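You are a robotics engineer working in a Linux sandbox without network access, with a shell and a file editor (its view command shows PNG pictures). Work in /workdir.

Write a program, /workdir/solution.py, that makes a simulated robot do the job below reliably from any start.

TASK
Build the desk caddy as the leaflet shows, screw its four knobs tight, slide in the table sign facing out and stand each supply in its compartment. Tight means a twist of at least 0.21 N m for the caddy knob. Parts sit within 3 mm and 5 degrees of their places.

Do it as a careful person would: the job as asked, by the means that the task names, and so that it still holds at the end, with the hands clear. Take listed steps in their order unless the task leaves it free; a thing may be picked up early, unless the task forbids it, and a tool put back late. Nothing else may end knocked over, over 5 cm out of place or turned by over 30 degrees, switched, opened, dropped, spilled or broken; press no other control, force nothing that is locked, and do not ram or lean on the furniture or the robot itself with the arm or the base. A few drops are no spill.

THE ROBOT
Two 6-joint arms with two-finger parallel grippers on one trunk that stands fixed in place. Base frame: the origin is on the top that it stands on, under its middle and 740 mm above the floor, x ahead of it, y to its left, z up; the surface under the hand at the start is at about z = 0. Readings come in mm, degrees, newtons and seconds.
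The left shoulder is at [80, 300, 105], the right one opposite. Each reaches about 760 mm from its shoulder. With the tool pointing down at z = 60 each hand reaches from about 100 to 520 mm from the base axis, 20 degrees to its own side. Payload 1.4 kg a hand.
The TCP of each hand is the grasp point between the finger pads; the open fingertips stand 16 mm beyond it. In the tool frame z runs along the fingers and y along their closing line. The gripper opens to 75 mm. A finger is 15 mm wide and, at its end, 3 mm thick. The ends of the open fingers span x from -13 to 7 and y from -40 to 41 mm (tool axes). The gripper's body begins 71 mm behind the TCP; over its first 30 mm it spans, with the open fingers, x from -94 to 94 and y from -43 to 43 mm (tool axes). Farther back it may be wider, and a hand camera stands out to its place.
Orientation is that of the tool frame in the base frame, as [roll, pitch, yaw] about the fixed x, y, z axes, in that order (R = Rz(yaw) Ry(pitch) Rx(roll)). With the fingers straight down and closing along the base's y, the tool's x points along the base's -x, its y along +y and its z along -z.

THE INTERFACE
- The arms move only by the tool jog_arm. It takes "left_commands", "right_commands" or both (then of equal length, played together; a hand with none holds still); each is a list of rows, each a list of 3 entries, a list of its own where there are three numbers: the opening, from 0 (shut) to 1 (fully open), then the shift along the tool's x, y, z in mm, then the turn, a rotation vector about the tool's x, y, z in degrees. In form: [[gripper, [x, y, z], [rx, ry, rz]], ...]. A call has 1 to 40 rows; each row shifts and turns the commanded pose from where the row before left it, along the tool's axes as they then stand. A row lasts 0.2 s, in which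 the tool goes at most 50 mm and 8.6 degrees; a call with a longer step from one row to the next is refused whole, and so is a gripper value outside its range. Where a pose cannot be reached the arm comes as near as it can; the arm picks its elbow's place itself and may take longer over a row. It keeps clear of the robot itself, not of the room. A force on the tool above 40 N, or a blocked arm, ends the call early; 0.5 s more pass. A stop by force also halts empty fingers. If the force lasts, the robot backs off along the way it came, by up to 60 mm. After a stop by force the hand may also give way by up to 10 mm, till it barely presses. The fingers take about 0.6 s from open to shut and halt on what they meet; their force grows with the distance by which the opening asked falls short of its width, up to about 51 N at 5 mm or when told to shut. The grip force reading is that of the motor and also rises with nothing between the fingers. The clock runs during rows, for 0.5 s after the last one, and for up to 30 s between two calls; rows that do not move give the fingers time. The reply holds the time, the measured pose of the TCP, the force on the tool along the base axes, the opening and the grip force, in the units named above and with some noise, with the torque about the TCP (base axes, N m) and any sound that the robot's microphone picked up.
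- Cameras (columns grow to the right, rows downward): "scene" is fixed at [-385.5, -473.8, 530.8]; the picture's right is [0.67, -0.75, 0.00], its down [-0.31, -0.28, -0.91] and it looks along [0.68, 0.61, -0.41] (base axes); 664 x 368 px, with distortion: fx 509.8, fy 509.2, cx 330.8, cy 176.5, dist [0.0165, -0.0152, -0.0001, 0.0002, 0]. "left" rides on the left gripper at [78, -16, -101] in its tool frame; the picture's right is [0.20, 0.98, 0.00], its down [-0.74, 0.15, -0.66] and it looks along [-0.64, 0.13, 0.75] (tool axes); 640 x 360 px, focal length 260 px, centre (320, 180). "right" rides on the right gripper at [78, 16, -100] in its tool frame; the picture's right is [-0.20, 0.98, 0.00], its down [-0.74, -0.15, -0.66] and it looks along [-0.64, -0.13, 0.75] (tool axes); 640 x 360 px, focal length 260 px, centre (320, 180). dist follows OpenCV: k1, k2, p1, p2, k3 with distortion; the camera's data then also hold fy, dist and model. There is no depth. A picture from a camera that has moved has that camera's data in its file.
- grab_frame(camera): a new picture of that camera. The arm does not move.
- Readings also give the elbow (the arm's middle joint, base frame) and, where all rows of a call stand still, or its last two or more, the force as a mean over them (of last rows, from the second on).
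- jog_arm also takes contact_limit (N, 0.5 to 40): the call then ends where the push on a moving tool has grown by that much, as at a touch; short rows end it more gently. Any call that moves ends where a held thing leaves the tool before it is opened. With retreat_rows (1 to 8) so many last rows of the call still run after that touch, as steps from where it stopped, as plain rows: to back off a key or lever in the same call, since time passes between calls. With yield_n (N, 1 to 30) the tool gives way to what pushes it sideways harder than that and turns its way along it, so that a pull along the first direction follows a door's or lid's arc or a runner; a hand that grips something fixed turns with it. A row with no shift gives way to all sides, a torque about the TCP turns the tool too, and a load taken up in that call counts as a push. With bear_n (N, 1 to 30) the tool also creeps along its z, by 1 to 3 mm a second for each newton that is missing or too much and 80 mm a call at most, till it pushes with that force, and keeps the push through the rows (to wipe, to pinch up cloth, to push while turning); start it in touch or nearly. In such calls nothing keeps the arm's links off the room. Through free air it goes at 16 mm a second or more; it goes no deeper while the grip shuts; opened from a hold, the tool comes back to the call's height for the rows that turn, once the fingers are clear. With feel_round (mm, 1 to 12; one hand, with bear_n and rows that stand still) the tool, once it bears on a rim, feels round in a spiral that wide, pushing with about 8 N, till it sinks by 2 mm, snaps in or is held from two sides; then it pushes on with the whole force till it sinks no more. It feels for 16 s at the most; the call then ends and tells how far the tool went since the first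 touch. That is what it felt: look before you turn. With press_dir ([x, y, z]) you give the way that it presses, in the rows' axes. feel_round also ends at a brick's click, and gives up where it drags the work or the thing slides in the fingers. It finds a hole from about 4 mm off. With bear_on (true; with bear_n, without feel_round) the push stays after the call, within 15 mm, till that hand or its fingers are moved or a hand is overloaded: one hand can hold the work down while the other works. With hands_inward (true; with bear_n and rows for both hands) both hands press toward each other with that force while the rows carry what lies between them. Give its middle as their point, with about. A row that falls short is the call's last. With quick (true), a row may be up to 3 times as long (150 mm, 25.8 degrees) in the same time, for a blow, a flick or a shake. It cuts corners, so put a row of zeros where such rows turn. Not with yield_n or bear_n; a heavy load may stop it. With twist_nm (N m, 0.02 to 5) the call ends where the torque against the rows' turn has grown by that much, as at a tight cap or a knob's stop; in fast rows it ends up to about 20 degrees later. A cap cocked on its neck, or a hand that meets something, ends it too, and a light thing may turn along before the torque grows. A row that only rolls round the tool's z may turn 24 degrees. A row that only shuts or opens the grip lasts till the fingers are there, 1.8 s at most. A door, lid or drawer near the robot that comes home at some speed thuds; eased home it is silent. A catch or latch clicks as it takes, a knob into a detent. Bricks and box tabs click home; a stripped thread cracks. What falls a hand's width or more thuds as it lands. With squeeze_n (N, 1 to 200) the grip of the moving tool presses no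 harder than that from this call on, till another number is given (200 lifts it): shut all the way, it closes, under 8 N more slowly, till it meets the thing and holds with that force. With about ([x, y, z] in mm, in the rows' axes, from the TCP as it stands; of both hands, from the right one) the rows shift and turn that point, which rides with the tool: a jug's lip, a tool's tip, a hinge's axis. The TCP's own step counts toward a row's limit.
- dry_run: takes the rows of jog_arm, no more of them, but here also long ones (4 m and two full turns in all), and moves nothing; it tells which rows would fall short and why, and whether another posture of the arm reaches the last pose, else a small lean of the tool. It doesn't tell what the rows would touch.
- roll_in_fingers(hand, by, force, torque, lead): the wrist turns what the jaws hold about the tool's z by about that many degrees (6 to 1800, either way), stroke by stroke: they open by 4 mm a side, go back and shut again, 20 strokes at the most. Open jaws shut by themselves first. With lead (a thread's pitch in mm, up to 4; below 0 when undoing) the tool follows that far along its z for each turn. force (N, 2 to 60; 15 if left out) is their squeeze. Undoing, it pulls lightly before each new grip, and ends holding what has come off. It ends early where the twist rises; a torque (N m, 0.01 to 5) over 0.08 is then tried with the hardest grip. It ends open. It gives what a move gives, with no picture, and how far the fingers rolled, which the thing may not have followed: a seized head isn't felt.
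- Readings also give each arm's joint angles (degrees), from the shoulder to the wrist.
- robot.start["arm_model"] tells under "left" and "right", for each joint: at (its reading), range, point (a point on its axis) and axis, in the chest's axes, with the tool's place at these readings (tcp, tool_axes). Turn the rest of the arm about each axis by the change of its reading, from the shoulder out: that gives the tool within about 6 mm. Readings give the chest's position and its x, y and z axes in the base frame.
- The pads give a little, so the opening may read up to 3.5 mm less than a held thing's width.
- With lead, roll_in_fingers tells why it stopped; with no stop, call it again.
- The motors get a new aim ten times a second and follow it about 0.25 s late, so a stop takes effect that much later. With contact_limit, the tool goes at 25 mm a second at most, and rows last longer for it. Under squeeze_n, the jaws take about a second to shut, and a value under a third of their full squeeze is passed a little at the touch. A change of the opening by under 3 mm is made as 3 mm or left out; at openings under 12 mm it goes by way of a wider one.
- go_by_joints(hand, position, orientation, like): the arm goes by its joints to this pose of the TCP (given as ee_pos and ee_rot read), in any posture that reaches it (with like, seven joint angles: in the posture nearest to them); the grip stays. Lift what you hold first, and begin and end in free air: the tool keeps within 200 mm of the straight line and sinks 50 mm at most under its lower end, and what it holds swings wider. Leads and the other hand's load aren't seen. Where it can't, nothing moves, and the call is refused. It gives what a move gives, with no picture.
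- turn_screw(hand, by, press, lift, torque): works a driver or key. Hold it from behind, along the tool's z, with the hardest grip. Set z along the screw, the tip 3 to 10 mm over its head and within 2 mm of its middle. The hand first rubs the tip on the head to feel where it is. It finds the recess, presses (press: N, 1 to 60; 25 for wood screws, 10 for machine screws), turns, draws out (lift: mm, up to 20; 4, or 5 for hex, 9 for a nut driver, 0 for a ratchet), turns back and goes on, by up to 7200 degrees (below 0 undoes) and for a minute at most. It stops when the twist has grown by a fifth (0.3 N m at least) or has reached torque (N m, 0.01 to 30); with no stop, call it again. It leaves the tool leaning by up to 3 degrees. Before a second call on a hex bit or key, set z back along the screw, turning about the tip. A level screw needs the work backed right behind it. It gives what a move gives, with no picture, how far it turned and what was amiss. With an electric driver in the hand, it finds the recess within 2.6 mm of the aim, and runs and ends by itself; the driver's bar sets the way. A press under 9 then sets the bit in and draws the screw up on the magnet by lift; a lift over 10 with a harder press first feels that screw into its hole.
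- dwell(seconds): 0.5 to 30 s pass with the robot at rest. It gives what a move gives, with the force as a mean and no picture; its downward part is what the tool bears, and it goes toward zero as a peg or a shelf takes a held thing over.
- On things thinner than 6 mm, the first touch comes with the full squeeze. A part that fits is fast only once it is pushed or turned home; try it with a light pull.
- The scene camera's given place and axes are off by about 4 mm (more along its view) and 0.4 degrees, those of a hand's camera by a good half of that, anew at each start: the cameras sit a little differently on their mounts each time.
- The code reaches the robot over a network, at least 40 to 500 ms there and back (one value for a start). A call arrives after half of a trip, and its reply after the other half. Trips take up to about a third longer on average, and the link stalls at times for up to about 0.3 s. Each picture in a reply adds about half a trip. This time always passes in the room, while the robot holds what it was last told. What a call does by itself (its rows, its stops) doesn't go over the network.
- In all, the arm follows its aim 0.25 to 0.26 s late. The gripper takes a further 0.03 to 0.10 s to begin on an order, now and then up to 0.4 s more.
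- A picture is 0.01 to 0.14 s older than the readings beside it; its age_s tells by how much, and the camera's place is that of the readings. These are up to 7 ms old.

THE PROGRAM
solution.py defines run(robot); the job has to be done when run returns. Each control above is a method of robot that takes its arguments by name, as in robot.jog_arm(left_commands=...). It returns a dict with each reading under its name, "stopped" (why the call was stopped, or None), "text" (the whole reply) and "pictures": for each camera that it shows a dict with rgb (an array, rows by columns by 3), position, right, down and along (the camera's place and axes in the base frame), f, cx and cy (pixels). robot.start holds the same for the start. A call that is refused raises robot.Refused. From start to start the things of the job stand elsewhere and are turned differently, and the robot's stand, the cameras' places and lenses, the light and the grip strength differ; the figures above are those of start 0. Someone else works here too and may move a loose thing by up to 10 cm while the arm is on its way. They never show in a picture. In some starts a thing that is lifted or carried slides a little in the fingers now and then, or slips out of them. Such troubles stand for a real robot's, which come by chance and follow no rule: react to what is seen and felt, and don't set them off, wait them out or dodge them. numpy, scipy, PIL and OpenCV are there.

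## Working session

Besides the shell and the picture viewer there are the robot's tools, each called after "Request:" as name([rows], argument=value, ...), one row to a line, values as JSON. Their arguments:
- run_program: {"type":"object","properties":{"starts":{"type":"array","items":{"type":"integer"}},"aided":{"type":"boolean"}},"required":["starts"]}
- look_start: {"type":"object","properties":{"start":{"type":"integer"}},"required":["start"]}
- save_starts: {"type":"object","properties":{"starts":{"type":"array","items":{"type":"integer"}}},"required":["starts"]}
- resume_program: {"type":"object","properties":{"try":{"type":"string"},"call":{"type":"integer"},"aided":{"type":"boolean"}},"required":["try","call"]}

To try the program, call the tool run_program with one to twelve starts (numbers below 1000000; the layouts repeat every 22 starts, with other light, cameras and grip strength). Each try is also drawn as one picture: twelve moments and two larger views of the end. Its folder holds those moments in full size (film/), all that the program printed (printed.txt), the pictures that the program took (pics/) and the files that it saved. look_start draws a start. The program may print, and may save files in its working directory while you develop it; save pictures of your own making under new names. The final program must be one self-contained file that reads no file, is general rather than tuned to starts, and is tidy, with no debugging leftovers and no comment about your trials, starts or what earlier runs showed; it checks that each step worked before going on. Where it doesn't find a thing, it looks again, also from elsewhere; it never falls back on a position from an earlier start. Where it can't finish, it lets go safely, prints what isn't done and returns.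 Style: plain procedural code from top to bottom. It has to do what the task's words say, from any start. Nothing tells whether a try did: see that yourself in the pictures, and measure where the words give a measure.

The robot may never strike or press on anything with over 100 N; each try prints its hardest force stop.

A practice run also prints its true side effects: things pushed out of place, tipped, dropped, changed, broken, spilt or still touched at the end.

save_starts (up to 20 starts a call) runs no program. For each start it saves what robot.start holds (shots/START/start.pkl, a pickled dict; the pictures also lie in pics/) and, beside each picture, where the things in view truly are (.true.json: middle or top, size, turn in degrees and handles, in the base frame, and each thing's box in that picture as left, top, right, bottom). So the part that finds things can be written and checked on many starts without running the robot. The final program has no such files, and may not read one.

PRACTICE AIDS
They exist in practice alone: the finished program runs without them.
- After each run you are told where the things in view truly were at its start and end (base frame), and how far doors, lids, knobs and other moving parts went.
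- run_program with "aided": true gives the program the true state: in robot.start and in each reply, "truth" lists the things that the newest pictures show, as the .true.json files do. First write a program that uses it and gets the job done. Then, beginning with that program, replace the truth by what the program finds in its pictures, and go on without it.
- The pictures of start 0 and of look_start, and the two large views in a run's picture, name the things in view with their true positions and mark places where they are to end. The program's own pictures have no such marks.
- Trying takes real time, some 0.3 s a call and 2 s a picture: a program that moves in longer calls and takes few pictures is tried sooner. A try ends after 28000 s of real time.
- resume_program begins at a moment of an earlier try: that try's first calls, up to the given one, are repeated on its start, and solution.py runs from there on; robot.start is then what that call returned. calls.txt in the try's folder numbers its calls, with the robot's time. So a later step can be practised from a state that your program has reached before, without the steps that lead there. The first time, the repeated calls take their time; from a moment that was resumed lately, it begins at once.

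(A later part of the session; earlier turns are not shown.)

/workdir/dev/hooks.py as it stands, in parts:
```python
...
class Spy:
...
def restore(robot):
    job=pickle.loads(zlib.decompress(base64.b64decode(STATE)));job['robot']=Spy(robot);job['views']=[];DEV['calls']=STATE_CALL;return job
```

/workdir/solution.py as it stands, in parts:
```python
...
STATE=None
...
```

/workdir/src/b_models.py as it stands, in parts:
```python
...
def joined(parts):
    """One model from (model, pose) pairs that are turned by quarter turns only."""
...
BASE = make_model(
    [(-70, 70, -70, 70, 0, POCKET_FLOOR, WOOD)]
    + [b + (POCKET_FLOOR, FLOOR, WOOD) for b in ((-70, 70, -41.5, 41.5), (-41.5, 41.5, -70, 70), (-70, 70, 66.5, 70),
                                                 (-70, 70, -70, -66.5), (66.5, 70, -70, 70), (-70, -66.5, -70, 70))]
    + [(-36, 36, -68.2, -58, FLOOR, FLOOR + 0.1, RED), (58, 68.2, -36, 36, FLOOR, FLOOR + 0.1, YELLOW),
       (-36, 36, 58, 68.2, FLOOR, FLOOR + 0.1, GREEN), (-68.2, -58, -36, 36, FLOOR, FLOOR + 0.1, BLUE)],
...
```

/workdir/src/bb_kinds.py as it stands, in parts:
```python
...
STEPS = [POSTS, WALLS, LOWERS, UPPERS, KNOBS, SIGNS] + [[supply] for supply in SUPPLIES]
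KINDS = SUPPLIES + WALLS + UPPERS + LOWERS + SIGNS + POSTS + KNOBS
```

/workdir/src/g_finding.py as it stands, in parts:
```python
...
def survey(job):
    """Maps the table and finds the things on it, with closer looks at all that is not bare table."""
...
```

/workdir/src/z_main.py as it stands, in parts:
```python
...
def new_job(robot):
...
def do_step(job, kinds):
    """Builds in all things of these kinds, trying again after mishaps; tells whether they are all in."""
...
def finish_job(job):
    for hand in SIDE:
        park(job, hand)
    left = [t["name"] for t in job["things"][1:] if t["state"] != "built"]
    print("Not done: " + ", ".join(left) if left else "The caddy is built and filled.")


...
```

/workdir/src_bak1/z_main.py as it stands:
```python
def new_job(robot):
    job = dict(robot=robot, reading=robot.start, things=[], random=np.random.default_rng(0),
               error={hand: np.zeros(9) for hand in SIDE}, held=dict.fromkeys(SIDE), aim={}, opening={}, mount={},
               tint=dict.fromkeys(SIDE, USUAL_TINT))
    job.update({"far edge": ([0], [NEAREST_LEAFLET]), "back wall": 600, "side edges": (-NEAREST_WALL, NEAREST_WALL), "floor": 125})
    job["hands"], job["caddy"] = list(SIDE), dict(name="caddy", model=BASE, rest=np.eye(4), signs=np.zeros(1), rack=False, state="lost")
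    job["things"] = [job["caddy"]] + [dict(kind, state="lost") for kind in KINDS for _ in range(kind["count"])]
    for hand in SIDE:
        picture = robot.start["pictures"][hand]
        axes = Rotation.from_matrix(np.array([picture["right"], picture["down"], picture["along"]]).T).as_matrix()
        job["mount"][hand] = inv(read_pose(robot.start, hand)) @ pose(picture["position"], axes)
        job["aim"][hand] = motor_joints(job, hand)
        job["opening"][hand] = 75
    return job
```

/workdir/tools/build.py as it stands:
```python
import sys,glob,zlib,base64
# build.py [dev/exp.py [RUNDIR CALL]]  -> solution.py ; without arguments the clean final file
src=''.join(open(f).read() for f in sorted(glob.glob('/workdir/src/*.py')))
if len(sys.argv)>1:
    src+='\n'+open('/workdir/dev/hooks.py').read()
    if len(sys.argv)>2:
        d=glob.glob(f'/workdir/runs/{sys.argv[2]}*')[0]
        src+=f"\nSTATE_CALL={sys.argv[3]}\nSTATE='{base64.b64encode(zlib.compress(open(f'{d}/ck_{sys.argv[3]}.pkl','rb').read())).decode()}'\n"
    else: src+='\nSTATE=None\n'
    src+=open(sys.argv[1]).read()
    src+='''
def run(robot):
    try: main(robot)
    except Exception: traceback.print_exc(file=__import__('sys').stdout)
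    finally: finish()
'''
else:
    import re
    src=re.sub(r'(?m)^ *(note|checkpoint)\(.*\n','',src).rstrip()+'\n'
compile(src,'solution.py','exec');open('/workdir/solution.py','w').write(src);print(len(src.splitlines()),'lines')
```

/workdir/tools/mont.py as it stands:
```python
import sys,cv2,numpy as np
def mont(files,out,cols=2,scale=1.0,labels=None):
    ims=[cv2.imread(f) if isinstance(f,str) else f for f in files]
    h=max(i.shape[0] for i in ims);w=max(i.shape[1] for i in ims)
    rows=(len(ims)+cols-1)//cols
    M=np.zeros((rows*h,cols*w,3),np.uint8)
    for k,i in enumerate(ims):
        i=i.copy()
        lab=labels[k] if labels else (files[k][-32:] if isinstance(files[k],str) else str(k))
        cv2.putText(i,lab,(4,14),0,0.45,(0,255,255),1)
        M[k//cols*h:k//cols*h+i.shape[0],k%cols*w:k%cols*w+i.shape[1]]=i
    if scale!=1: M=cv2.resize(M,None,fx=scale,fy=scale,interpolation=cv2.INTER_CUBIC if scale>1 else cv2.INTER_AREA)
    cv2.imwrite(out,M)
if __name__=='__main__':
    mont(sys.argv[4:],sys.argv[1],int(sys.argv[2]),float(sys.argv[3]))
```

```bash
cd /workdir && cat src/i_skills.py src/z_main.py
```

```text
# ---------------------------------------------------------------- taking and letting go

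def see(job, view, thing, span=6):
    """Fits a standing thing to this view, looking wider if need be; a thing that is not there is lost."""
    if not (locate(job, view, thing, span) or locate(job, view, thing, 48)):
        thing["state"] = "lost"
        raise RuntimeError(f"the {thing['name']} is not where it was")


def see_held(job, view):
    thing = job["held"][view["hand"]]
    if not locate_in_hand(job, view, thing):
        raise RuntimeError(f"the {thing['name']} does not sit in the fingers as it should")


def reach_round(job, hand, thing, grasp, part):
    """Brings the open fingers to this grasp, guided by the camera; gives up if the thing stands otherwise than planned."""
    planned, short, lags = thing["pose"], grasp @ pose([0, 0, -22]), []
    before = planned @ grasp @ pose([0, 0, -part["standoff"]])
    job["opening"][hand] = part["thickness"] + WAY_IN
    travel(job, hand, joints_to_reach(job, hand, before))
    for attempt in range(8):
        view = look(job, hand)
        see(job, view, thing, 6 if attempt else 28)
        if np.abs(offset(planned, thing["pose"])).max() > 10:
            move_straight(job, hand, before)
            return False
        miss, way_in = offset(thing["pose"] @ short, view["tool"]), (thing["pose"] @ grasp)[:3, Z]
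        note("reach miss", miss)
        if (np.abs(miss) < np.array([1.8, 1.5, 4, 1.3, 1.3, 1.3]) * (1 + attempt / 8)).all():
            return not carry_on(job, hand, (22 - miss[Z]) * way_in)["stopped"]
        approach(job, hand, thing["pose"] @ short, lags, -12 * way_in)
    raise RuntimeError(f"the hand does not settle over the {thing['name']}")


def shut_on(job, hand, thickness, squeeze=200):
    """Shuts the fingers; tells whether they hold something of this thickness."""
    width = set_opening(job, hand, 0, rest=6, squeeze_n=squeeze)
    note("width", width, thickness)
    return max(1.2, thickness - 4) < width < thickness + 2.5


def take(job, hand, thing, grasp):
    """Picks up a standing thing, unless the hand has it already; tells whether it stood as planned."""
    if job["held"][hand]:
        return True
    if not reach_round(job, hand, thing, grasp, thing):
        return False
    view = look(job, hand)
    locate(job, view, thing)
    note("at grasp", offset(thing["pose"] @ grasp, view["tool"]))
    if not shut_on(job, hand, thing["thickness"], thing["squeeze"]):
        set_opening(job, hand, thing["thickness"] + WAY_IN, rest=3)
        raise RuntimeError(f"the fingers missed the {thing['name']}")
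    grip = inv(nudge(grasp, offset(thing["pose"] @ grasp, view["tool"]) * [1, 0, 1, 0, 1, 0]))
    thing.update({"state": "held", "grip": grip, "first grip": grip, "fits": []})
    job["held"][hand] = thing
    carry_on(job, hand, [0, 0, LIFT])
    see_held(job, look(job, hand))
    return True


def note_sag(job, hand):
    """Notes how far the free hand hangs under its aim."""
    job["sag"] = (true_pose(job, hand, job["aim"][hand]) - true_pose(job, hand))[Z, 3]


def open_up(job, hand, thickness):
    """Takes the push off and opens the fingers a little."""
    carry_on(job, hand, [0, 0, (true_pose(job, hand) - true_pose(job, hand, job["aim"][hand]))[Z, 3] + job["sag"]])
    set_opening(job, hand, thickness + WAY_OUT, rest=3)


def let_go(job, hand):
    thing = job["held"][hand]
    open_up(job, hand, thing["thickness"])
    job["held"][hand], thing["state"] = None, "lost"
    carry_on(job, hand, [0, 0, 45], mm=12)


def set_down(job, hand, spot):
    """Stands the held thing on the table."""
    thing, lags = job["held"][hand], []
    travel(job, hand, joints_to_reach(job, hand, raised(spot, 40) @ inv(thing["grip"])))
    for _ in range(3):
        see_held(job, look(job, hand))
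        approach(job, hand, raised(spot, 12) @ inv(thing["grip"]), lags, [0, 0, 10])
    note_sag(job, hand)
    carry_on(job, hand, [0, 0, -5 - (true_pose(job, hand) @ thing["grip"])[Z, 3]], mm=4)
    let_go(job, hand)
    thing.update(state="loose", pose=spot, rest=thing["rests"][0])
    see(job, look(job, hand), thing, 12)


def relay(job, hand, thing, grasp, spot):
    if take(job, hand, thing, grasp):
        set_down(job, hand, spot)


def slide_caddy(job, hand, part, grasp, goal):
    """Slides and turns the caddy on the table by one of its parts."""
    caddy = job["caddy"]
    if not reach_round(job, hand, caddy, grasp, part):
        return
    note_sag(job, hand)
    shut_on(job, hand, part["thickness"])
    path, aim = slide_path(caddy["pose"], goal), true_pose(job, hand, job["aim"][hand])
    drive(job, hand, joints_to_reach(job, hand, path @ inv(caddy["pose"]) @ aim))
    caddy["pose"] = levelled(true_pose(job, hand) @ inv(grasp), np.eye(4))
    open_up(job, hand, part["thickness"])
    carry_on(job, hand, [0, 0, 50], mm=12)
    see(job, look(job, hand), caddy, 16)


# ---------------------------------------------------------------- putting things into the caddy

SEARCH = [(0, 0), (0, 0), (0, 0.8), (0, -0.8), (0.8, 0), (-0.8, 0), (0.8, 1.4), (-0.8, -1.4)]


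def from_seat(job, hand, seat, q=None):
    """How far the held thing is from its seat in the caddy, along and about the seat's axes."""
    return offset(job["caddy"]["pose"] @ seat, true_pose(job, hand, q) @ job["held"][hand]["grip"])


def line_up(job, hand, place, lags):
    """Brings the held thing to this place over the caddy, guided by the camera."""
    thing, caddy = job["held"][hand], job["caddy"]
    for attempt in range(10):
        approach(job, hand, caddy["pose"] @ place @ inv(thing["grip"]), lags, [0, 0, 10])
        view = look(job, hand)
        see(job, view, caddy)
        see_held(job, view)
        miss = from_seat(job, hand, place)
        note("line up miss", miss)
        if (np.abs(miss) < np.array([0.9, 0.8, 2.5, 0.9, 0.9, 0.7 if has_heading(thing) else 9]) * (1 + attempt / 6)).all():
            return note_sag(job, hand)
    raise RuntimeError(f"the {thing['name']} does not settle over its seat")


def lower_to(job, hand, seat, height):
    """Leads the held thing toward this height over its seat; tells how high it has come to rest."""
    if carry_on(job, hand, [0, 0, height - from_seat(job, hand, seat, job["aim"][hand])[Z] + job["sag"]], mm=4)["stopped"]:
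        raise RuntimeError("the hand was stopped at the caddy")
    note("lower", height, from_seat(job, hand, seat), job["reading"][hand + "_wrist_force"])
    return from_seat(job, hand, seat)[Z]


def jiggle(job, hand, seat, size):
    """Shifts and turns the held thing a little each way, to free it from an edge."""
    frame, start = job["caddy"]["pose"] @ seat, true_pose(job, hand, job["aim"][hand])
    steps = size * np.array([(1, 0, 0), (0, 1, 1), (-1, 0, 0), (0, -1, -1), (1, 0, -1), (-1, 0, 1), (0, 0, 0)])
    drive(job, hand, joints_to_reach(job, hand, np.array([frame @ upright(x, y, 0, yaw) @ inv(frame) @ start for x, y, yaw in steps])))
    note("jiggle", from_seat(job, hand, seat))
    return from_seat(job, hand, seat)[Z]


def slide_down(job, hand, seat, start, end):
    """Leads the held thing down between two heights, freeing it where it catches; tells whether it got there."""
    for height in np.linspace(start, end, int((start - end) / 9) + 2)[1:]:
        reached, allowed = lower_to(job, hand, seat, height - 3 * (height == end)), height + (1.8 if height == end else 3.5)
        for size in (1.5, 2.5, 4):
            if reached > allowed:
                reached = jiggle(job, hand, seat, size)
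        if reached > allowed:
            return False
    return True


def enter_level(job, hand, seat, lags, _):
    entry = job["held"][hand]["entry"]
    line_up(job, hand, raised(seat, entry + 3), lags)
    return lower_to(job, hand, seat, entry - 7) < entry - 3.5


def enter_by_corner(job, hand, seat, lags, end):
    """Dips one corner of a plate into its groove, pushes it home there and brings the other corner down."""
    plate = job["held"][hand]
    half, mouth = plate["model"]["bounds"][1][X], raised(seat, plate["entry"])

    def place(x, y, z, slant, yaw):
        tilt = end * slant * np.degrees(np.arcsin(4 / half))
        return mouth @ pose([end * (half + x), y, z], spin(Z, yaw) @ spin(Y, tilt)) @ pose([-end * half, 0, 0])

    def lead(*keys):
        """Leads the plate through these places; tells the heights of its two corners over the mouth."""
        places = [place(*k) for a, b in zip(keys, keys[1:]) for k in np.linspace(a, b, int(np.abs(np.subtract(a, b)).max() / 1.5) + 3)[1:]]
        tools = job["caddy"]["pose"] @ np.array(places) @ inv(plate["grip"])
        drive(job, hand, joints_to_reach(job, hand, tools) + usual_lag(lags))
        corners = apply(inv(job["caddy"]["pose"] @ mouth) @ true_pose(job, hand) @ plate["grip"], np.outer([end, -end], [half, 0, 0]))
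        note("corners", corners[0, X] * end - half, corners[:, Y], corners[:, Z], job["reading"][hand + "_wrist_force"])
        return corners[:, Z]

    over, dipped, level = (-1.6, 0, 3, 1, 0), (-1.6, 0, -5.5, 1, 0), (1.5, 0, -7, 0, 0)
    line_up(job, hand, place(*over), lags)
    if lead(over, dipped)[0] > -3 and lead(dipped, (-1.6, 5, -5.5, 1, 0), (-1.6, -5, -5.5, 1, 0), dipped)[0] > -3:
        return False
    if lead(dipped, (2, 0, -7, 1, 0), level).max() > -3:
        lead(level, (1.5, 0, -7, 0, 3), (1.5, 0, -7, 0, -3), level)
    return lead(level, (0, 0, -9, 0, 0)).max() < -3.5


def insert(job, hand, seat):
    """Feels for the mouth of the seat and slides the held thing in."""
    thing, lags = job["held"][hand], []
    for attempt, (x, y) in enumerate(SEARCH):
        enter = enter_by_corner if thing["rack"] else enter_level
        if (enter(job, hand, seat @ upright(x, y), lags, (-1) ** attempt)
                and slide_down(job, hand, seat, thing["entry"] - 9, thing["release"])):
            return
        lower_to(job, hand, seat, thing["entry"] + 12)
    raise RuntimeError(f"the {thing['name']} does not go in")


def stroke_range(job, hand, knob_pose):
    """The turns, from the highest down, through which the hand can go round the knob."""
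    turns = np.arange(150, -200, -7.0)
    tools = turned(knob_pose @ inv(job["held"][hand]["grip"]), turns)
    free = np.isfinite(strain(job, hand, np.stack([tools, raised(tools, 10)], 1), KNOBS[0]["thickness"] + WAY_OUT))
    stretches = ndimage.label(free)[0]
    return turns[stretches == stretches[np.abs(turns + 50).argmin()]][-30:]


def screw_in(job, hand, seat):
    """Sets the knob on its stud and turns it, stroke by stroke, till it is tight."""
    knob, caddy = job["held"][hand], job["caddy"]
    line_up(job, hand, raised(seat, knob["entry"] + 4), [])
    lower_to(job, hand, seat, 2)
    turns, grasp = stroke_range(job, hand, caddy["pose"] @ seat), knob["grasps"][0]
    grasp = turned(grasp, yaw_of(inv(knob["grip"]) @ inv(grasp)))
    stroke, total = turns[turns < 0], 0
    while total < MOST_TURNS * 360:
        if turn_knob(job, hand, seat, grasp, stroke):
            return
        total += stroke[0] - stroke[-1]
        open_up(job, hand, knob["thickness"])
        job["held"][hand] = None
        drive(job, hand, joints_to_reach(job, hand, turned(caddy["pose"] @ raised(seat, 4) @ grasp, turns[::-2])), quick=True)
        lags = []
        for _ in range(4):
            see(job, look(job, hand), caddy, 12)
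            goal = turned(caddy["pose"] @ seat @ grasp, turns[0])
            note("regrip miss", total, offset(goal, true_pose(job, hand)))
            if (np.abs(offset(goal, true_pose(job, hand))[:3]) < [1.5, 1.5, 2]).all():
                break
            approach(job, hand, goal, lags, [0, 0, 6])
        note_sag(job, hand)
        job["held"][hand], stroke = knob, turns
        if not shut_on(job, hand, knob["thickness"]):
            raise RuntimeError("the knob is not on its stud")
    raise RuntimeError("the knob does not come tight")


MOST_TURNS, PRESS, TIGHT = 11, 20, 0.27


def turn_knob(job, hand, seat, grasp, stroke):
    """One clockwise stroke, pressing down so that the caddy stays put; tells whether the knob came tight."""
    def turn(angles, **options):
        reading = drive(job, hand, joints_to_reach(job, hand, pose(axis) @ pose(R=spin(Z, angles)) @ pose(-axis) @ aim), **options)
        note("turn", angles[-1], reading[hand + "_moment"], reading[hand + "_wrist_force"], reading[hand + "_gripper_width"], from_seat(job, hand, seat)[:3])
        return reading

    axis = apply(true_pose(job, hand, job["aim"][hand]), inv(grasp)[:3, 3])
    carry_on(job, hand, [0, 0, -PRESS], mm=7, rest=0)
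    aim, begun = true_pose(job, hand, job["aim"][hand]), true_pose(job, hand)
    angles = stroke[1:] - stroke[0]
    if not turn(angles, twist_nm=0.12)["stopped"]:
        return False
    note("truth", truth("knob"), truth("base"))
    angles = angles[angles < wrap(yaw_of(true_pose(job, hand) @ inv(begun)) + 150) - 150]
    for angle in angles[:8]:
        turn(np.array([angle + 3, angle]))
        before = job["caddy"]["pose"]
        see(job, look(job, hand), job["caddy"])
        note("truth", truth("knob"), truth("base"))
        if abs(yaw_of(job["caddy"]["pose"] @ inv(before))) > 2:
            return True
    return False


def is_seated(job, view, thing, seat):
    """Tells whether the view shows the thing down in this seat."""
    expected = job["caddy"]["pose"] @ seat
    bodies = [dict(thing, pose=expected)] + scene(job, view, dict(thing, pose=expected))[1:]
    share = fit(view, bodies, [1, 1, 4, 1, 1, 1], stages=ROUGH_TO_FINE[1:])
    miss = offset(expected, bodies[0]["pose"])
    note("seated", thing["name"], share, colour_share(view, bodies), miss)
    return share > 0.3 and colour_share(view, bodies) > 0.3 and np.abs(miss).max() < 3


def build(job, hand, thing, grasp, seat):
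    """Takes a thing, puts it into its seat and checks that it is there."""
    caddy = job["caddy"]
    if not take(job, hand, thing, grasp):
        return
    travel(job, hand, joints_to_reach(job, hand, caddy["pose"] @ raised(seat, thing["entry"] + 20) @ inv(thing["grip"])))
    planned = caddy["pose"]
    view = look(job, hand)
    see(job, view, caddy, 16)
    see_held(job, view)
    if np.abs(offset(planned, caddy["pose"])).max() > 15:
        return
    checkpoint(job, "over the seat " + thing["name"])
    (screw_in if thing["swing"] else insert)(job, hand, seat)
    let_go(job, hand)
    view = look(job, hand)
    see(job, view, caddy, 12)
    is_seated(job, view, thing, seat)
    thing.update(state="built", seat=seat)
    caddy["model"] = joined([(BASE, np.eye(4))] + [(t["model"], t["seat"]) for t in job["things"] if t["state"] == "built"])


# ---------------------------------------------------------------- the job

def new_job(robot):
    caddy = dict(name="caddy", model=BASE, rest=np.eye(4), signs=np.zeros(1), rack=False, state="lost")
    job = {"robot": robot, "reading": robot.start, "random": np.random.default_rng(0), "troubles": 0,
           "caddy": caddy, "things": [caddy] + [dict(kind, state="lost") for kind in KINDS for _ in range(kind["count"])],
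           "racks": [], "far edge": ([0], [NEAREST_LEAFLET]), "back wall": 600, "side edges": (-NEAREST_WALL, NEAREST_WALL),
           "floor": OVER_EVERYTHING, "hands": list(SIDE), "at work": None, "held": dict.fromkeys(SIDE),
           "error": dict.fromkeys(SIDE, np.zeros(9)), "tint": dict.fromkeys(SIDE, USUAL_TINT),
           "opening": dict.fromkeys(SIDE, 75), "aim": {}, "mount": {}}
    for hand in SIDE:
        picture = robot.start["pictures"][hand]
        axes = Rotation.from_matrix(np.array([picture["right"], picture["down"], picture["along"]]).T).as_matrix()
        job["mount"][hand] = inv(read_pose(robot.start, hand)) @ pose(picture["position"], axes)
        job["aim"][hand] = motor_joints(job, hand)
    return job


def recover(job):
    """After a mishap, lifts the hand clear and notes whether it still holds its thing."""
    hand = job["at work"]
    if hand:
        thing = job["held"][hand]
        if thing and job["reading"][hand + "_gripper_width"] < max(1.2, thing["thickness"] - 5):
            job["held"][hand], thing["state"] = None, "lost"
        start = true_pose(job, hand, job["aim"][hand])
        path = straight_path(job, hand, start, raised(start, np.clip(150 - start[Z, 3], 5, 70)), 10)
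        drive(job, hand, path[np.minimum.accumulate(joint_room(path)) > 1])


def do_step(job, kinds):
    """Builds in all things of these kinds, trying again after mishaps; tells whether they are all in."""
    names, job["troubles"] = [kind["name"] for kind in kinds], 0
    for _ in range(40):
        left = [t for t in job["things"] if t["name"] in names and t["state"] != "built"]
        if not left or job["troubles"] > 8:
            break
        checkpoint(job, "before " + left[0]["name"])
        try:
            for thing in [job["caddy"]] + left:
                if thing["state"] == "lost":
                    search(job, thing)
            action, plan = choose(job, left)
            action(job, *plan)
        except (RuntimeError, job["robot"].Refused) as trouble:
            print("Trouble:", trouble)
            job["troubles"] += 1
            recover(job)
    return not left


def finish_job(job):
    for hand in SIDE:
        park(job, hand)
    left = [t["name"] for t in job["things"][1:] if t["state"] != "built"]
    print("Not done: " + ", ".join(left) if left else "The caddy is built and filled.")


def run(robot):
    job = new_job(robot)
    try:
        survey(job)
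        for kinds in STEPS:
            if not do_step(job, kinds):
                break
    except (RuntimeError, robot.Refused) as trouble:
        print("Trouble:", trouble)
    finish_job(job)
```

```bash
cd /workdir && cat > dev/m1.py <<'EOF'
def relink(job):
    for t in job['things'][1:]:
        k=[k for k in KINDS if k['name']==t['name']][0]
        t.update({a:b for a,b in k.items() if a!='signs'})
    job['caddy']['model']=joined([(BASE,np.eye(4))]+[(t['model'],t['seat']) for t in job['things'] if t['state']=='built']) if any(t['state']=='built' for t in job['things']) else BASE
def main(robot):
    job=new_job(Spy(robot)) if STATE is None else restore(robot)
    try:
        if STATE is None: survey(job)
        else: relink(job)
        for kinds in STEPS:
            if not do_step(job,kinds): break
    except (RuntimeError,robot.Refused) as trouble:
        print('Trouble:',trouble)
    finish_job(job)
EOF
python3 tools/build.py dev/m1.py; cat tools/pr.sh; cat dev/off.py
```

```text
1918 lines
#!/bin/bash
# pr.sh RUN [grep -v pattern] : short print-out
grep -v -E "${2:-^$}" /workdir/runs/$(printf %03d $((10#$1)))_*/printed.txt | sed -E 's/(miss \[[^]]*\]) \[.*/\1/; s/  +/ /g; s/\[ /[/g; s/ \]/]/g' | cut -c1-170
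import glob,sys,pickle
sys.path.insert(0,'/workdir/tools')
from mont import mont
for f in sorted(glob.glob('/workdir/src/*.py')): exec(compile(open(f).read(),f,'exec'))
np.set_printoptions(precision=2,suppress=True,linewidth=190)
def note(*a): print(*[round(float(x),2) if isinstance(x,(float,np.floating)) else x for x in a])
def checkpoint(*a): pass
def rundir(r): return sorted(glob.glob(f'/workdir/runs/{r}*'))[0]
def log(r): return pickle.load(open(rundir(r)+'/log.pkl','rb'))
def ck(r,c): return pickle.load(open(rundir(r)+f'/ck_{c}.pkl','rb'))
def toview(d):
    rgb=cv2.imdecode(d['png'],1);v=dict(rgb=rgb,like=colour_maps(rgb,d.get('tint',USUAL_TINT)),focal=d['f'],centre=d['c'],camera=d['camera'],hand=d['hand'],joints=d['joints'],tool=d['tool'],fingers=finger_model(d['width']),things=d['things'],width=d['width'])
    v['free']=d['free'] if 'free' in d else open_view(dict(mount={d['hand']:inv(d['tool'])@d['camera']},held={d['hand']:None}),d['hand'],d['width']);return v
def views(r,calls=None): return {l[1]:toview(l[2]) for l in log(r) if l[0]=='view' and (calls is None or l[1] in calls)}
def draw(view,bodies=(),s=2,crop=None,gamma=.8):
    im=cv2.resize(np.clip(255*(view['rgb']/255)**gamma,0,255).astype(np.uint8)[...,::-1],None,fx=s,fy=s,interpolation=cv2.INTER_CUBIC)
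    for n,b in enumerate(bodies):
        E=visible_edges(view,[b]+[c for c in bodies if c is not b]) if len(b['model']['points']) else None
        for p,N in zip((project(view,apply(b['pose'],E['points']))+.5)*s-.5,E['normals']):
            t=np.array([N[1],-N[0]])*s*.4;cv2.line(im,tuple(np.round((p-t)*8).astype(int)),tuple(np.round((p+t)*8).astype(int)),(255,0,255),1,cv2.LINE_AA,3)
    im=im[::-1,::-1].copy()
    if crop: x,y,a,b=crop;im=im[max(0,int((y-b)*s)):int((y+b)*s),max(0,int((x-a)*s)):int((x+a)*s)].copy()
    return im
def classes(view):
    pal=np.array([[120,160,120],[120,190,230],[30,70,140],[0,0,255],[0,255,255],[0,255,0],[255,0,0],[200,200,0],[255,255,255],[0,140,255],[255,0,160],[60,60,60],[0,0,0]],float)
    M=view['like'].astype(float);return (pal[M.argmax(0)]*M.max(0)[...,None]).astype(np.uint8)[::-1,::-1].copy()
class Fake:
    def __init__(s,n): s.start=pickle.load(open(f'/workdir/shots/{n}/start.pkl','rb'))
def pfit(builder,p0,cases,rounds=4,prior=2.0,leeway=(3,3,3,2,2,2)):
    """cases: [view,pose,other bodies]; fits the builder's parameters and every pose"""
    from scipy.spatial import cKDTree
    p=np.array(p0,float);n=len(p)
    for it in range(rounds):
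        M=builder(*p);P=[builder(*(p+.1*e)) for e in np.eye(n)];H=np.eye(n)/prior**2;g=(np.array(p0)-p)/prior**2;res=[]
        for c in cases:
            v=c[0];b=dict(model=M,pose=c[1]);B=[b]+c[2];fit(v,B,leeway,stages=ROUGH_TO_FINE[(0 if it==0 else 3):]);c[1]=b['pose']
            E=visible_edges(v,B);px=project(v,apply(b['pose'],E['points']));sh,cl=match_by_contrast(v,px,E,2.5 if it<rounds-2 else 1.5)
            w=cl/(1+(sh/.7)**2);J=[]
            def allpts(m):
                eye=apply(inv(b['pose']),v['camera'][:3,3]);pts=[m['points']];ds=[m['directions']]
                for x,y,r,z0,z1,_ in m['cylinders']:
                    dx,dy=eye[:2]-(x,y)
                    if np.hypot(dx,dy)>1.2*r and z1-z0>=2:
                        hs=spaced(z0,z1,m['step'])[:,None]*[0,0,1]
                        for a in np.arctan2(dy,dx)+np.arccos(r/np.hypot(dx,dy))*np.array([1,-1]): pts.append([x+r*np.cos(a),y+r*np.sin(a),0]+hs);ds.append(np.tile([0,0,1.],(len(hs),1)))
                return np.vstack(pts),np.vstack(ds)
            A,D=allpts(M);d0=D[cKDTree(A).query(E['points'])[1]]
            for m in P:
                A2,D2=allpts(m);k=cKDTree(np.c_[A2,10*D2]).query(np.c_[E['points'],10*d0])[1];dl=A2[k]-E['points'];dl-=(dl*(d0+D2[k])/2).sum(1)[:,None]*(d0+D2[k])/2;dl[np.linalg.norm(dl,axis=1)>.3]=0
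                J.append(((project(v,apply(b['pose'],E['points']+dl))-px)*E['normals']).sum(1)/.1)
            for e in np.eye(6): J.append(((project(v,apply(nudge(b['pose'],.01*e),E['points']))-px)*E['normals']).sum(1)/.01)
            J=np.array(J).T;A_=J.T@(J*w[:,None])*4;A_[n:,n:]+=np.diag(1/np.square(leeway));b_=J.T@(w*sh)*4
            K=A_[:n,n:]@np.linalg.inv(A_[n:,n:]);H+=A_[:n,:n]-K@A_[n:,:n];g+=b_[:n]-K@b_[n:];res.append(np.sqrt((w*sh**2).sum()/w.sum()))
        p=p+np.linalg.solve(H,g);print(p,'sd',np.sqrt(np.diag(np.linalg.inv(H))),'rms',np.mean(res).round(2))
    return p
def th(v,n): return next(t for t in v['things'] if t['name']==n)
def fing(v): return dict(model=v['fingers'],pose=v['tool'])
import json
def old_survey(r):
    job=pickle.load(open(sorted(glob.glob(rundir(r)+'/ck_*.pkl'))[0],'rb'));V=[]
    for c,v in views(r).items():
        if v['width']<5 and v['joints'][3]<100 and v['hand'] in (job['hands'] if len(job['hands'])==2 else ['left']): v['call']=c;place_camera(job,v);V.append(v)
    job['tint']={}
    for h in {v['hand'] for v in V}: measure_tint(job,[v for v in V if v['hand']==h])
    return job,V
def true_things(n):
    out={}
    for f in glob.glob(f'/workdir/shots/{n}/**/*.true.json',recursive=True):
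        d=json.load(open(f))
        for t in (d if isinstance(d,list) else d['things']): out[t['name'],tuple(np.round(t['centre']))]=t
    return list(out.values())
def ortho(V,step=2.5):
    P=table_places(step);F=P.reshape(-1,3);acc=np.zeros(P.shape);W=np.zeros(P.shape[:2])
    for v in V:
        w=(sight_of(v['camera'],v['free'],F).reshape(P.shape[:2]))**3;acc+=w[...,None]*sample(v['rgb'],project(v,P));W+=w
    return (acc/(W[...,None]+1e-9))[::-1,::-1,::-1].astype(np.uint8).copy()
def run_truth(r):
    out={}
    for l in log(r):
        if l[0]=='call':
            for t in l[4].get('truth') or []: out[t['name'],tuple(np.round(t['centre']))]=t
    return list(out.values())
def report(job,tr):
    pairs=[]
    for t in job['things']:
        key=t['name'].split()[0].replace('caddy','base');c=[u for u in tr if key in u['name'] and (key!='glue' or t['name'] in u['name'])]
        if t['state']=='lost': print('  LOST',t['name'],[u['centre'] for u in c]);continue
        if not c: print('  ?',t['name'],t['pose'][:2,3]);continue
        pairs.append((t,min(c,key=lambda u:np.linalg.norm(t['pose'][:2,3]-u['centre'][:2]))))
    A=np.array([t['pose'][:3,3] for t,u in pairs]);B=np.array([u['centre'] for t,u in pairs])
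    x=least_squares(lambda x:(apply(upright(x[0],x[1],0,x[2]),A)-B)[:,:2].ravel(),[0,0,0.],loss='cauchy',f_scale=4).x;D=np.linalg.norm((apply(upright(x[0],x[1],0,x[2]),A)-B)[:,:2],axis=1);print('  frame',x,'median',np.median(D).round(1))
    for (t,u),d in zip(pairs,D):
        a=wrap(yaw_of(t['pose'])+x[2]-u['yaw'],360 if len(t['signs'])>1 else 180) if has_heading(t) else 0
        if d>10 or abs(a)>8: print('  OFF',t['name'],t['pose'][:2,3],u['centre'],round(d),round(a),t['signs'])
```

Request:
run_program(starts=[0,13,1], aided=true)

```text
start 0: the program ran to its end; ended at 1586 s after 868 calls; force stops 0; side effects: none; picture: runs/027_start0/film.png
truly, at the start (base frame, mm): caddy base middle [263.0, 215.0, 40.0], turned 87.0 degrees; corner post middle [325.0, 504.0, 33.0], turned 103.0 degrees; yellow caddy wall middle [294.0, 405.0, 36.0], turned -90.0 degrees; green caddy wall middle [338.0, 405.0, 36.0], turned -90.0 degrees; blue caddy wall middle [250.0, 405.0, 36.0], turned -90.0 degrees; lower divider middle [255.0, 45.0, 35.0], turned -90.0 degrees; upper divider middle [295.0, 45.0, 35.0], turned -90.0 degrees; table sign middle [190.0, 45.0, 30.0], turned -90.0 degrees; crayon tube middle [364.0, 60.0, 51.0], turned 76.0 degrees; glue stick middle [125.0, -156.0, 55.0], turned -11.0 degrees; glue bottle middle [73.0, 125.0, 65.0], turned -99.0 degrees; pencil tube middle [219.0, -61.0, 56.0], turned 62.0 degrees; caddy knob middle [404.0, 351.0, 7.0], turned 82.0 degrees; caddy knob middle [400.0, 182.0, 7.0], turned 50.0 degrees; caddy knob middle [140.0, -47.0, 7.0], turned 47.0 degrees; caddy knob middle [373.0, -66.0, 7.0], turned 137.0 degrees
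truly, at the end (base frame, mm): caddy base middle [269.0, 211.0, 40.0], turned 88.0 degrees; corner post middle [325.0, 264.0, 40.0], turned 178.0 degrees; corner post middle [278.0, 248.0, 22.0], turned 80.0 degrees; corner post middle [321.0, 155.0, 40.0], turned 88.0 degrees; corner post middle [213.0, 159.0, 40.0], turned -1.0 degrees; yellow caddy wall middle [294.0, 405.0, 36.0], turned -90.0 degrees; green caddy wall middle [338.0, 405.0, 36.0], turned -90.0 degrees; blue caddy wall middle [250.0, 405.0, 36.0], turned -90.0 degrees; lower divider middle [255.0, 45.0, 35.0], turned -90.0 degrees; upper divider middle [295.0, 45.0, 35.0], turned -90.0 degrees; table sign middle [190.0, 45.0, 30.0], turned -90.0 degrees; crayon tube middle [364.0, 60.0, 51.0], turned 76.0 degrees; glue stick middle [125.0, -156.0, 55.0], turned -11.0 degrees; glue bottle middle [73.0, 125.0, 65.0], turned -99.0 degrees; pencil tube middle [219.0, -61.0, 56.0], turned 62.0 degrees; caddy knob middle [400.0, 182.0, 7.0], turned 50.0 degrees
 6.16 -0.83  1.61]
[837 1540s] locate post 0.88 0.96 [ 1.11 -0.07  0.45 -0.37 -1.15  1.28]
[837 1540s] reach miss [-1.6   0.41  4.19  1.57  0.18  1.29]
[839 1542s] signs [11.24  8.12 -1.    2.13]
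[839 1542s] locate post 0.82 0.96 [-0.57 -0.01 -0.03  0.03  0.59 -0.67]
[839 1542s] at grasp [-0.29  0.43 -3.59  0.59  0.26  0.61]
[840 1544s] width 23.4 24
[842 1546s] in hand post 0.78 0.78 [ 0.19 -0.4  -0.59  0.41  0.15  0.06]
[844 1552s] locate caddy 0.96 0.93 [ 1.13 -0.19  0.08  0.6  -0.15 -0.15]
[844 1552s] in hand post 0.89 0.9 [-0.14  0.19  0.42 -0.23  0.1   0.16]
[844 1552s] CHECKPOINT over the seat post
[846 1554s] locate caddy 0.99 0.93 [ 0.35 -1.3  -0.24  0.05  0.08  0.2 ]
[846 1554s] in hand post 0.88 0.89 [-0.08  0.12  0.27 -0.11  0.06  0.07]
[846 1554s] line up miss [ 2.42 -5.09 -4.07 -0.53  0.88  0.29]
[848 1556s] locate caddy 0.97 0.95 [-0.39  0.17  0.18 -0.03  0.01  0.05]
[848 1556s] in hand post 0.88 0.86 [-0.01  0.01  0.08 -0.06 -0.01 -0.04]
[848 1556s] line up miss [ 0.16  1.56 -3.92  0.42  0.33 -0.44]
[850 1558s] locate caddy 0.98 0.94 [ 0.5   0.11 -0.15  0.05 -0.01  0.03]
[850 1558s] in hand post 0.88 0.88 [-0.04  0.05  0.11 -0.07  0.02  0.08]
[850 1558s] line up miss [ 0.87  0.18 -1.05  0.38 -0.01  0.16]
[851 1560s] lower 66.5 [ 0.66 -0.09 66.75  0.38 -0.01  0.16] [1.6, -2.8, 0.5]
[852 1562s] lower 56.44 [ 1.18 -0.1  56.54  0.38  0.09  0.16] [1.1, -3.9, 1.2]
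[853 1563s] lower 48.38 [ 1.03 -0.35 49.85  0.28  0.09  0.15] [1.1, -3.0, 1.5]
[854 1564s] lower 40.31 [ 0.71 -0.21 41.66  0.19 -0.01  0.05] [1.3, -2.5, 0.0]
[855 1566s] lower 32.25 [ 1.   -0.87 33.8  -0.01 -0.22  0.05] [1.5, -1.8, 2.0]
[856 1567s] lower 24.19 [ 0.28 -0.64 25.09 -0.11 -0.22  0.04] [1.5, -0.8, 0.6]
[857 1569s] lower 16.12 [ 1.44 -1.13 19.05 -0.31 -0.43  0.14] [-0.9, -0.1, 2.1]
[858 1570s] lower 8.06 [ 1.31 -1.19 11.67 -0.41 -0.53  0.14] [-1.4, -0.3, 0.7]
[859 1572s] jiggle [ 1.39 -1.54  9.23 -0.71 -0.14  0.32]
[860 1574s] lower -3.0 [ 1.17 -1.7   0.63 -0.81 -0.15  0.21] [-0.3, -0.1, 2.5]
[864 1578s] locate caddy 0.87 0.9 [ 0.43 -0.15  0.17  0.01 -0.02 -0.05]
[864 1578s] seated post 0.86 0.94 [ 0.64 -0.93 -1.37 -0.21 -0.4   0.72]
[864 1578s] CHECKPOINT before post
Trouble: no hand can take the post
[865 1580s] CHECKPOINT before post
Trouble: no hand can take the post
Not done: glue bottle, crayon tube, glue stick, pencil tube, red wall, yellow wall, green wall, blue wall, upper divider, lower divider, table sign, post, knob, knob, knob, knob
[868 1586s] real time 1618.69

start 13: the program ran to its end; ended at 1077 s after 591 calls; force stops 0; side effects: none; picture: runs/027_start13/film.png
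truly, at the start (base frame, mm): caddy base middle [198.0, 9.0, 40.0], turned 56.0 degrees; corner post middle [307.0, 304.0, 33.0], turned -117.0 degrees; corner post middle [399.0, 233.0, 33.0], turned 57.0 degrees; corner post middle [359.0, 320.0, 33.0], turned 8.0 degrees; red caddy wall middle [203.0, 205.0, 36.0], turned -90.0 degrees; yellow caddy wall middle [294.0, 205.0, 36.0], turned -90.0 degrees; green caddy wall middle [338.0, 205.0, 36.0], turned -90.0 degrees; blue caddy wall middle [250.0, 205.0, 36.0], turned -90.0 degrees; lower divider middle [255.0, -155.0, 35.0], turned -90.0 degrees; upper divider middle [295.0, -155.0, 35.0], turned -90.0 degrees; table sign middle [190.0, -155.0, 30.0], turned -90.0 degrees; crayon tube middle [359.0, -74.0, 51.0], turned -110.0 degrees; glue bottle middle [510.0, -202.0, 65.0], turned -159.0 degrees; pencil tube middle [100.0, -169.0, 56.0], turned -171.0 degrees; caddy knob middle [329.0, 71.0, 7.0], turned -94.0 degrees; caddy knob middle [124.0, 151.0, 7.0], turned 5.0 degrees
truly, at the end (base frame, mm): caddy base middle [201.0, 15.0, 40.0], turned 48.0 degrees; corner post middle [196.0, 91.0, 40.0], turned -132.0 degrees; corner post middle [205.0, -61.0, 40.0], turned 47.0 degrees; corner post middle [277.0, 20.0, 40.0], turned 138.0 degrees; corner post middle [124.0, 11.0, 40.0], turned -42.0 degrees; red caddy wall middle [202.0, 206.0, 36.0], turned -90.0 degrees; yellow caddy wall middle [235.0, 54.0, 41.0], turned 138.0 degrees; green caddy wall middle [161.0, 49.0, 41.0], turned -132.0 degrees; blue caddy wall middle [166.0, -24.0, 41.0], turned -42.0 degrees; lower divider middle [255.0, -155.0, 35.0], turned -90.0 degrees; upper divider middle [295.0, -155.0, 35.0], turned -90.0 degrees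; table sign middle [190.0, -155.0, 30.0], turned -90.0 degrees; crayon tube middle [359.0, -74.0, 51.0], turned -110.0 degrees; glue stick middle [170.0, -357.0, 55.0], turned -155.0 degrees; glue bottle middle [510.0, -202.0, 65.0], turned -159.0 degrees; pencil tube middle [100.0, -169.0, 56.0], turned -171.0 degrees
 1024s] signs [16.94  1.48]
[560 1024s] locate red wall 0.84 0.91 [ 1.07 -0.5   0.18 -0.08  0.14 -0.14]
[560 1024s] reach miss [-1.73  4.67  1.93 -0.33 -0.06  0.05]
[562 1027s] signs [17.44  1.48]
[562 1027s] locate red wall 0.74 0.92 [-0.72  0.72  0.43  0.39  0.16  0.13]
[562 1027s] reach miss [-1.63 -0.07  1.12  0.31 -0.43  0.17]
[564 1029s] signs [17.94  1.48]
[564 1029s] locate red wall 0.81 0.84 [ 0.31 -0.24  0.19 -0.23  0.1  -0.08]
[564 1029s] at grasp [-0.82 -0.6   0.34  0.18 -0.54  0.1 ]
[565 1031s] width 11.8 8.8
Trouble: the fingers missed the red wall
[567 1036s] CHECKPOINT before red wall
[567 1036s] direct red wall 3.95
[567 1036s] choice build left red wall 3.95 0.0 [  0. -54.] 0.0
[569 1042s] signs [17.94  1.91]
[569 1042s] locate red wall 0.83 0.93 [-2.79 -0.04  0.82  2.44  0.15  0.4 ]
[569 1042s] reach miss [ -7.17   8.22 -30.82   2.31  -0.64   0.28]
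[571 1045s] signs [18.44  1.91]
[571 1045s] locate red wall 0.79 0.88 [ 0.65 -0.29 -0.02 -0.2   0.24 -0.09]
[571 1045s] reach miss [-3.5   3.23  3.48 -0.06 -0.51 -0.2 ]
[573 1048s] signs [18.94  1.91]
[573 1048s] locate red wall 0.78 0.87 [ 0.69  0.55 -0.71  0.43 -0.29  0.01]
[573 1048s] reach miss [ 1.   -0.13 -0.76  0.57  0.56 -0.03]
[575 1049s] signs [19.44  1.91]
[575 1049s] locate red wall 0.83 0.84 [-0.04 -0.34  0.82  0.    0.2   0.03]
[575 1049s] at grasp [ 0.02  1.7  -0.    0.34  0.08 -0.13]
[576 1052s] width 11.4 8.8
Trouble: the fingers missed the red wall
[578 1056s] CHECKPOINT before red wall
[578 1056s] direct red wall 2.82
[578 1056s] choice build left red wall 2.82 0.0 [  0. -54.] 0.0
[580 1059s] signs [20.28  1.91]
[580 1059s] locate red wall 0.9 0.93 [ 0.03  0.46 -0.83 -2.21 -0.21 -0.23]
[580 1059s] reach miss [ -4.28  -0.85 -32.81  -2.03   0.14  -0.27]
[582 1061s] signs [20.78  1.91]
[582 1061s] locate red wall 0.85 0.91 [ 0.61 -0.85  0.32 -0.46 -0.08  0.03]
[582 1061s] reach miss [-3.81  4.53  1.58 -0.58  0.07  0.16]
[584 1064s] signs [21.28  1.91]
[584 1064s] locate red wall 0.81 0.9 [ 0.22  0.31 -0.6   0.11 -0.05 -0.07]
[584 1064s] reach miss [ 0.71 -0.36  0.55  0.06  0.35 -0.1 ]
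[586 1066s] signs [21.78  1.91]
[586 1066s] locate red wall 0.8 0.85 [ 1.16 -0.09 -0.01 -0.12  0.03 -0.11]
[586 1066s] at grasp [ 1.54 -0.65 -0.14  0.05  0.41 -0.2 ]
[587 1068s] width 11.8 8.8
Trouble: the fingers missed the red wall
Not done: glue bottle, crayon tube, glue stick, pencil tube, red wall, upper divider, lower divider, table sign, knob, knob, knob, knob
[591 1077s] real time 1088.25

start 1: the program ran to its end; ended at 777 s after 366 calls; force stops 0; side effects: caddy post is still touched; picture: runs/027_start1/film.png
truly, at the start (base frame, mm): caddy base middle [253.0, -191.0, 40.0], turned -105.0 degrees; corner post middle [141.0, 173.0, 33.0], turned 91.0 degrees; corner post middle [245.0, 131.0, 33.0], turned 111.0 degrees; corner post middle [347.0, -75.0, 33.0], turned 108.0 degrees; red caddy wall middle [203.0, 5.0, 36.0], turned -90.0 degrees; yellow caddy wall middle [294.0, 5.0, 36.0], turned -90.0 degrees; green caddy wall middle [338.0, 5.0, 36.0], turned -90.0 degrees; blue caddy wall middle [250.0, 5.0, 36.0], turned -90.0 degrees; lower divider middle [255.0, -355.0, 35.0], turned -90.0 degrees; upper divider middle [295.0, -355.0, 35.0], turned -90.0 degrees; table sign middle [190.0, -355.0, 30.0], turned -90.0 degrees; crayon tube middle [168.0, -454.0, 51.0], turned 129.0 degrees; glue stick middle [374.0, -379.0, 55.0], turned -103.0 degrees; glue bottle middle [100.0, -418.0, 65.0], turned -37.0 degrees; pencil tube middle [456.0, -368.0, 56.0], turned 81.0 degrees; caddy knob middle [320.0, 104.0, 7.0], turned 9.0 degrees
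truly, at the end (base frame, mm): caddy base middle [251.0, -192.0, 40.0], turned -104.0 degrees; corner post middle [212.0, -126.0, 40.0], turned -104.0 degrees; corner post middle [185.0, -231.0, 40.0], turned -15.0 degrees; corner post middle [275.0, -359.0, 304.0], turned 77.0 degrees; corner post middle [290.0, -258.0, 40.0], turned 75.0 degrees; red caddy wall middle [203.0, 5.0, 36.0], turned -90.0 degrees; yellow caddy wall middle [294.0, 5.0, 36.0], turned -90.0 degrees; green caddy wall middle [338.0, 5.0, 36.0], turned -90.0 degrees; blue caddy wall middle [250.0, 5.0, 36.0], turned -90.0 degrees; lower divider middle [255.0, -355.0, 35.0], turned -90.0 degrees; upper divider middle [295.0, -355.0, 35.0], turned -90.0 degrees; table sign middle [190.0, -355.0, 30.0], turned -90.0 degrees; crayon tube middle [168.0, -454.0, 51.0], turned 129.0 degrees; glue stick middle [374.0, -379.0, 55.0], turned -103.0 degrees; glue bottle middle [100.0, -418.0, 65.0], turned -37.0 degrees; pencil tube middle [456.0, -368.0, 56.0], turned 81.0 degrees
3 661s] locate caddy 0.95 0.15 [-0.15 -2.15 -0.   -0.49 -0.45  0.34]
[313 661s] locate caddy 0.95 0.15 [-0.15 -2.15 -0.   -0.49 -0.45  0.34]
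Trouble: the caddy is not where it was
[314 662s] CHECKPOINT before post
[328 693s] locate caddy 0.87 0.91 [ 0.66 -2.54 -0.65 -0.55 -0.6  -0.23]
[328 693s] locate caddy 0.89 0.94 [ 1.16 -2.43 -0.52 -0.14 -0.81  0.06]
[328 693s] locate caddy 0.91 0.92 [-0.46 -2.25  1.22 -0.26 -0.3  -0.16]
[328 693s] locate caddy 0.87 0.94 [-1.03 -2.17 -0.05 -0.25 -0.19  0.36]
[328 693s] locate caddy 0.88 0.94 [-1.55 -1.53 -0.6  -0.26  0.27  0.17]
[328 693s] locate caddy 0.88 0.95 [ 0.69  0.81 -0.79  0.33 -0.4  -0.2 ]
[328 693s] direct post 3.38
[328 693s] choice slide_caddy left post 2.97 15.0 [ 255.48 -190.63] -104.17
[331 708s] locate caddy 0.88 0.94 [ 0.63 -3.75  0.5  -0.8  -0.23 -0.19]
[331 708s] reach miss [  0.85  -2.76 -29.68   0.61   0.3   -0.69]
[333 711s] locate caddy 0.9 0.92 [ 0.46 -0.57  0.19  0.07 -0.08 -0.01]
[333 711s] reach miss [-3.9  -3.97 -0.8   1.42 -0.35 -0.31]
[335 714s] locate caddy 0.93 0.94 [-0.13  0.1   0.72  0.06  0.1   0.05]
[335 714s] reach miss [ 0.13 -0.97  3.39  0.18  0.13  0.18]
[337 718s] width 23.2 24
[342 724s] locate caddy 0.92 0.93 [-0.97 -0.13  0.02 -0.7  -0.2   0.35]
[342 724s] CHECKPOINT before post
[342 724s] direct post 2.12
[342 724s] choice build right post 2.12 27.26 [-54.  54.] -90.0
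[345 732s] locate caddy 0.91 0.0 [ 0.01 -0.51  0.55 -0.11 -0.03  0.63]
[345 732s] locate caddy 0.91 0.0 [ 0.01 -0.51  0.55 -0.11 -0.03  0.63]
Trouble: the caddy is not where it was
[346 734s] CHECKPOINT before post
[360 764s] locate caddy 0.86 0.92 [ 2.84  0.77  1.34  0.03 -0.66  0.32]
[360 764s] locate caddy 0.86 0.94 [-0.21  2.28 -0.25  0.38 -0.21  0.64]
[360 764s] locate caddy 0.88 0.97 [ 0.81 -0.57  0.65  0.33 -0.48  0.06]
[360 764s] locate caddy 0.88 0.95 [-1.02  0.6   0.06  0.34  0.45  0.37]
[360 764s] locate caddy 0.92 0.94 [-1.4   0.69 -0.1   0.14  0.82  0.62]
[360 764s] locate caddy 0.88 0.95 [-0.71 -1.32 -0.72 -0.16  0.37  0.66]
[360 764s] direct post 1.95
[360 764s] choice build right post 1.95 27.26 [-54.  54.] -90.0
[362 770s] locate caddy 0.94 0.0 [ 2.15 -0.12  0.24 -0.29 -0.49 -0.48]
[362 770s] locate caddy 0.94 0.0 [ 2.15 -0.12  0.24 -0.29 -0.49 -0.48]
Trouble: the caddy is not where it was
Not done: glue bottle, crayon tube, glue stick, pencil tube, red wall, yellow wall, green wall, blue wall, upper divider, lower divider, table sign, post, knob, knob, knob, knob
[366 777s] real time 816.65
```

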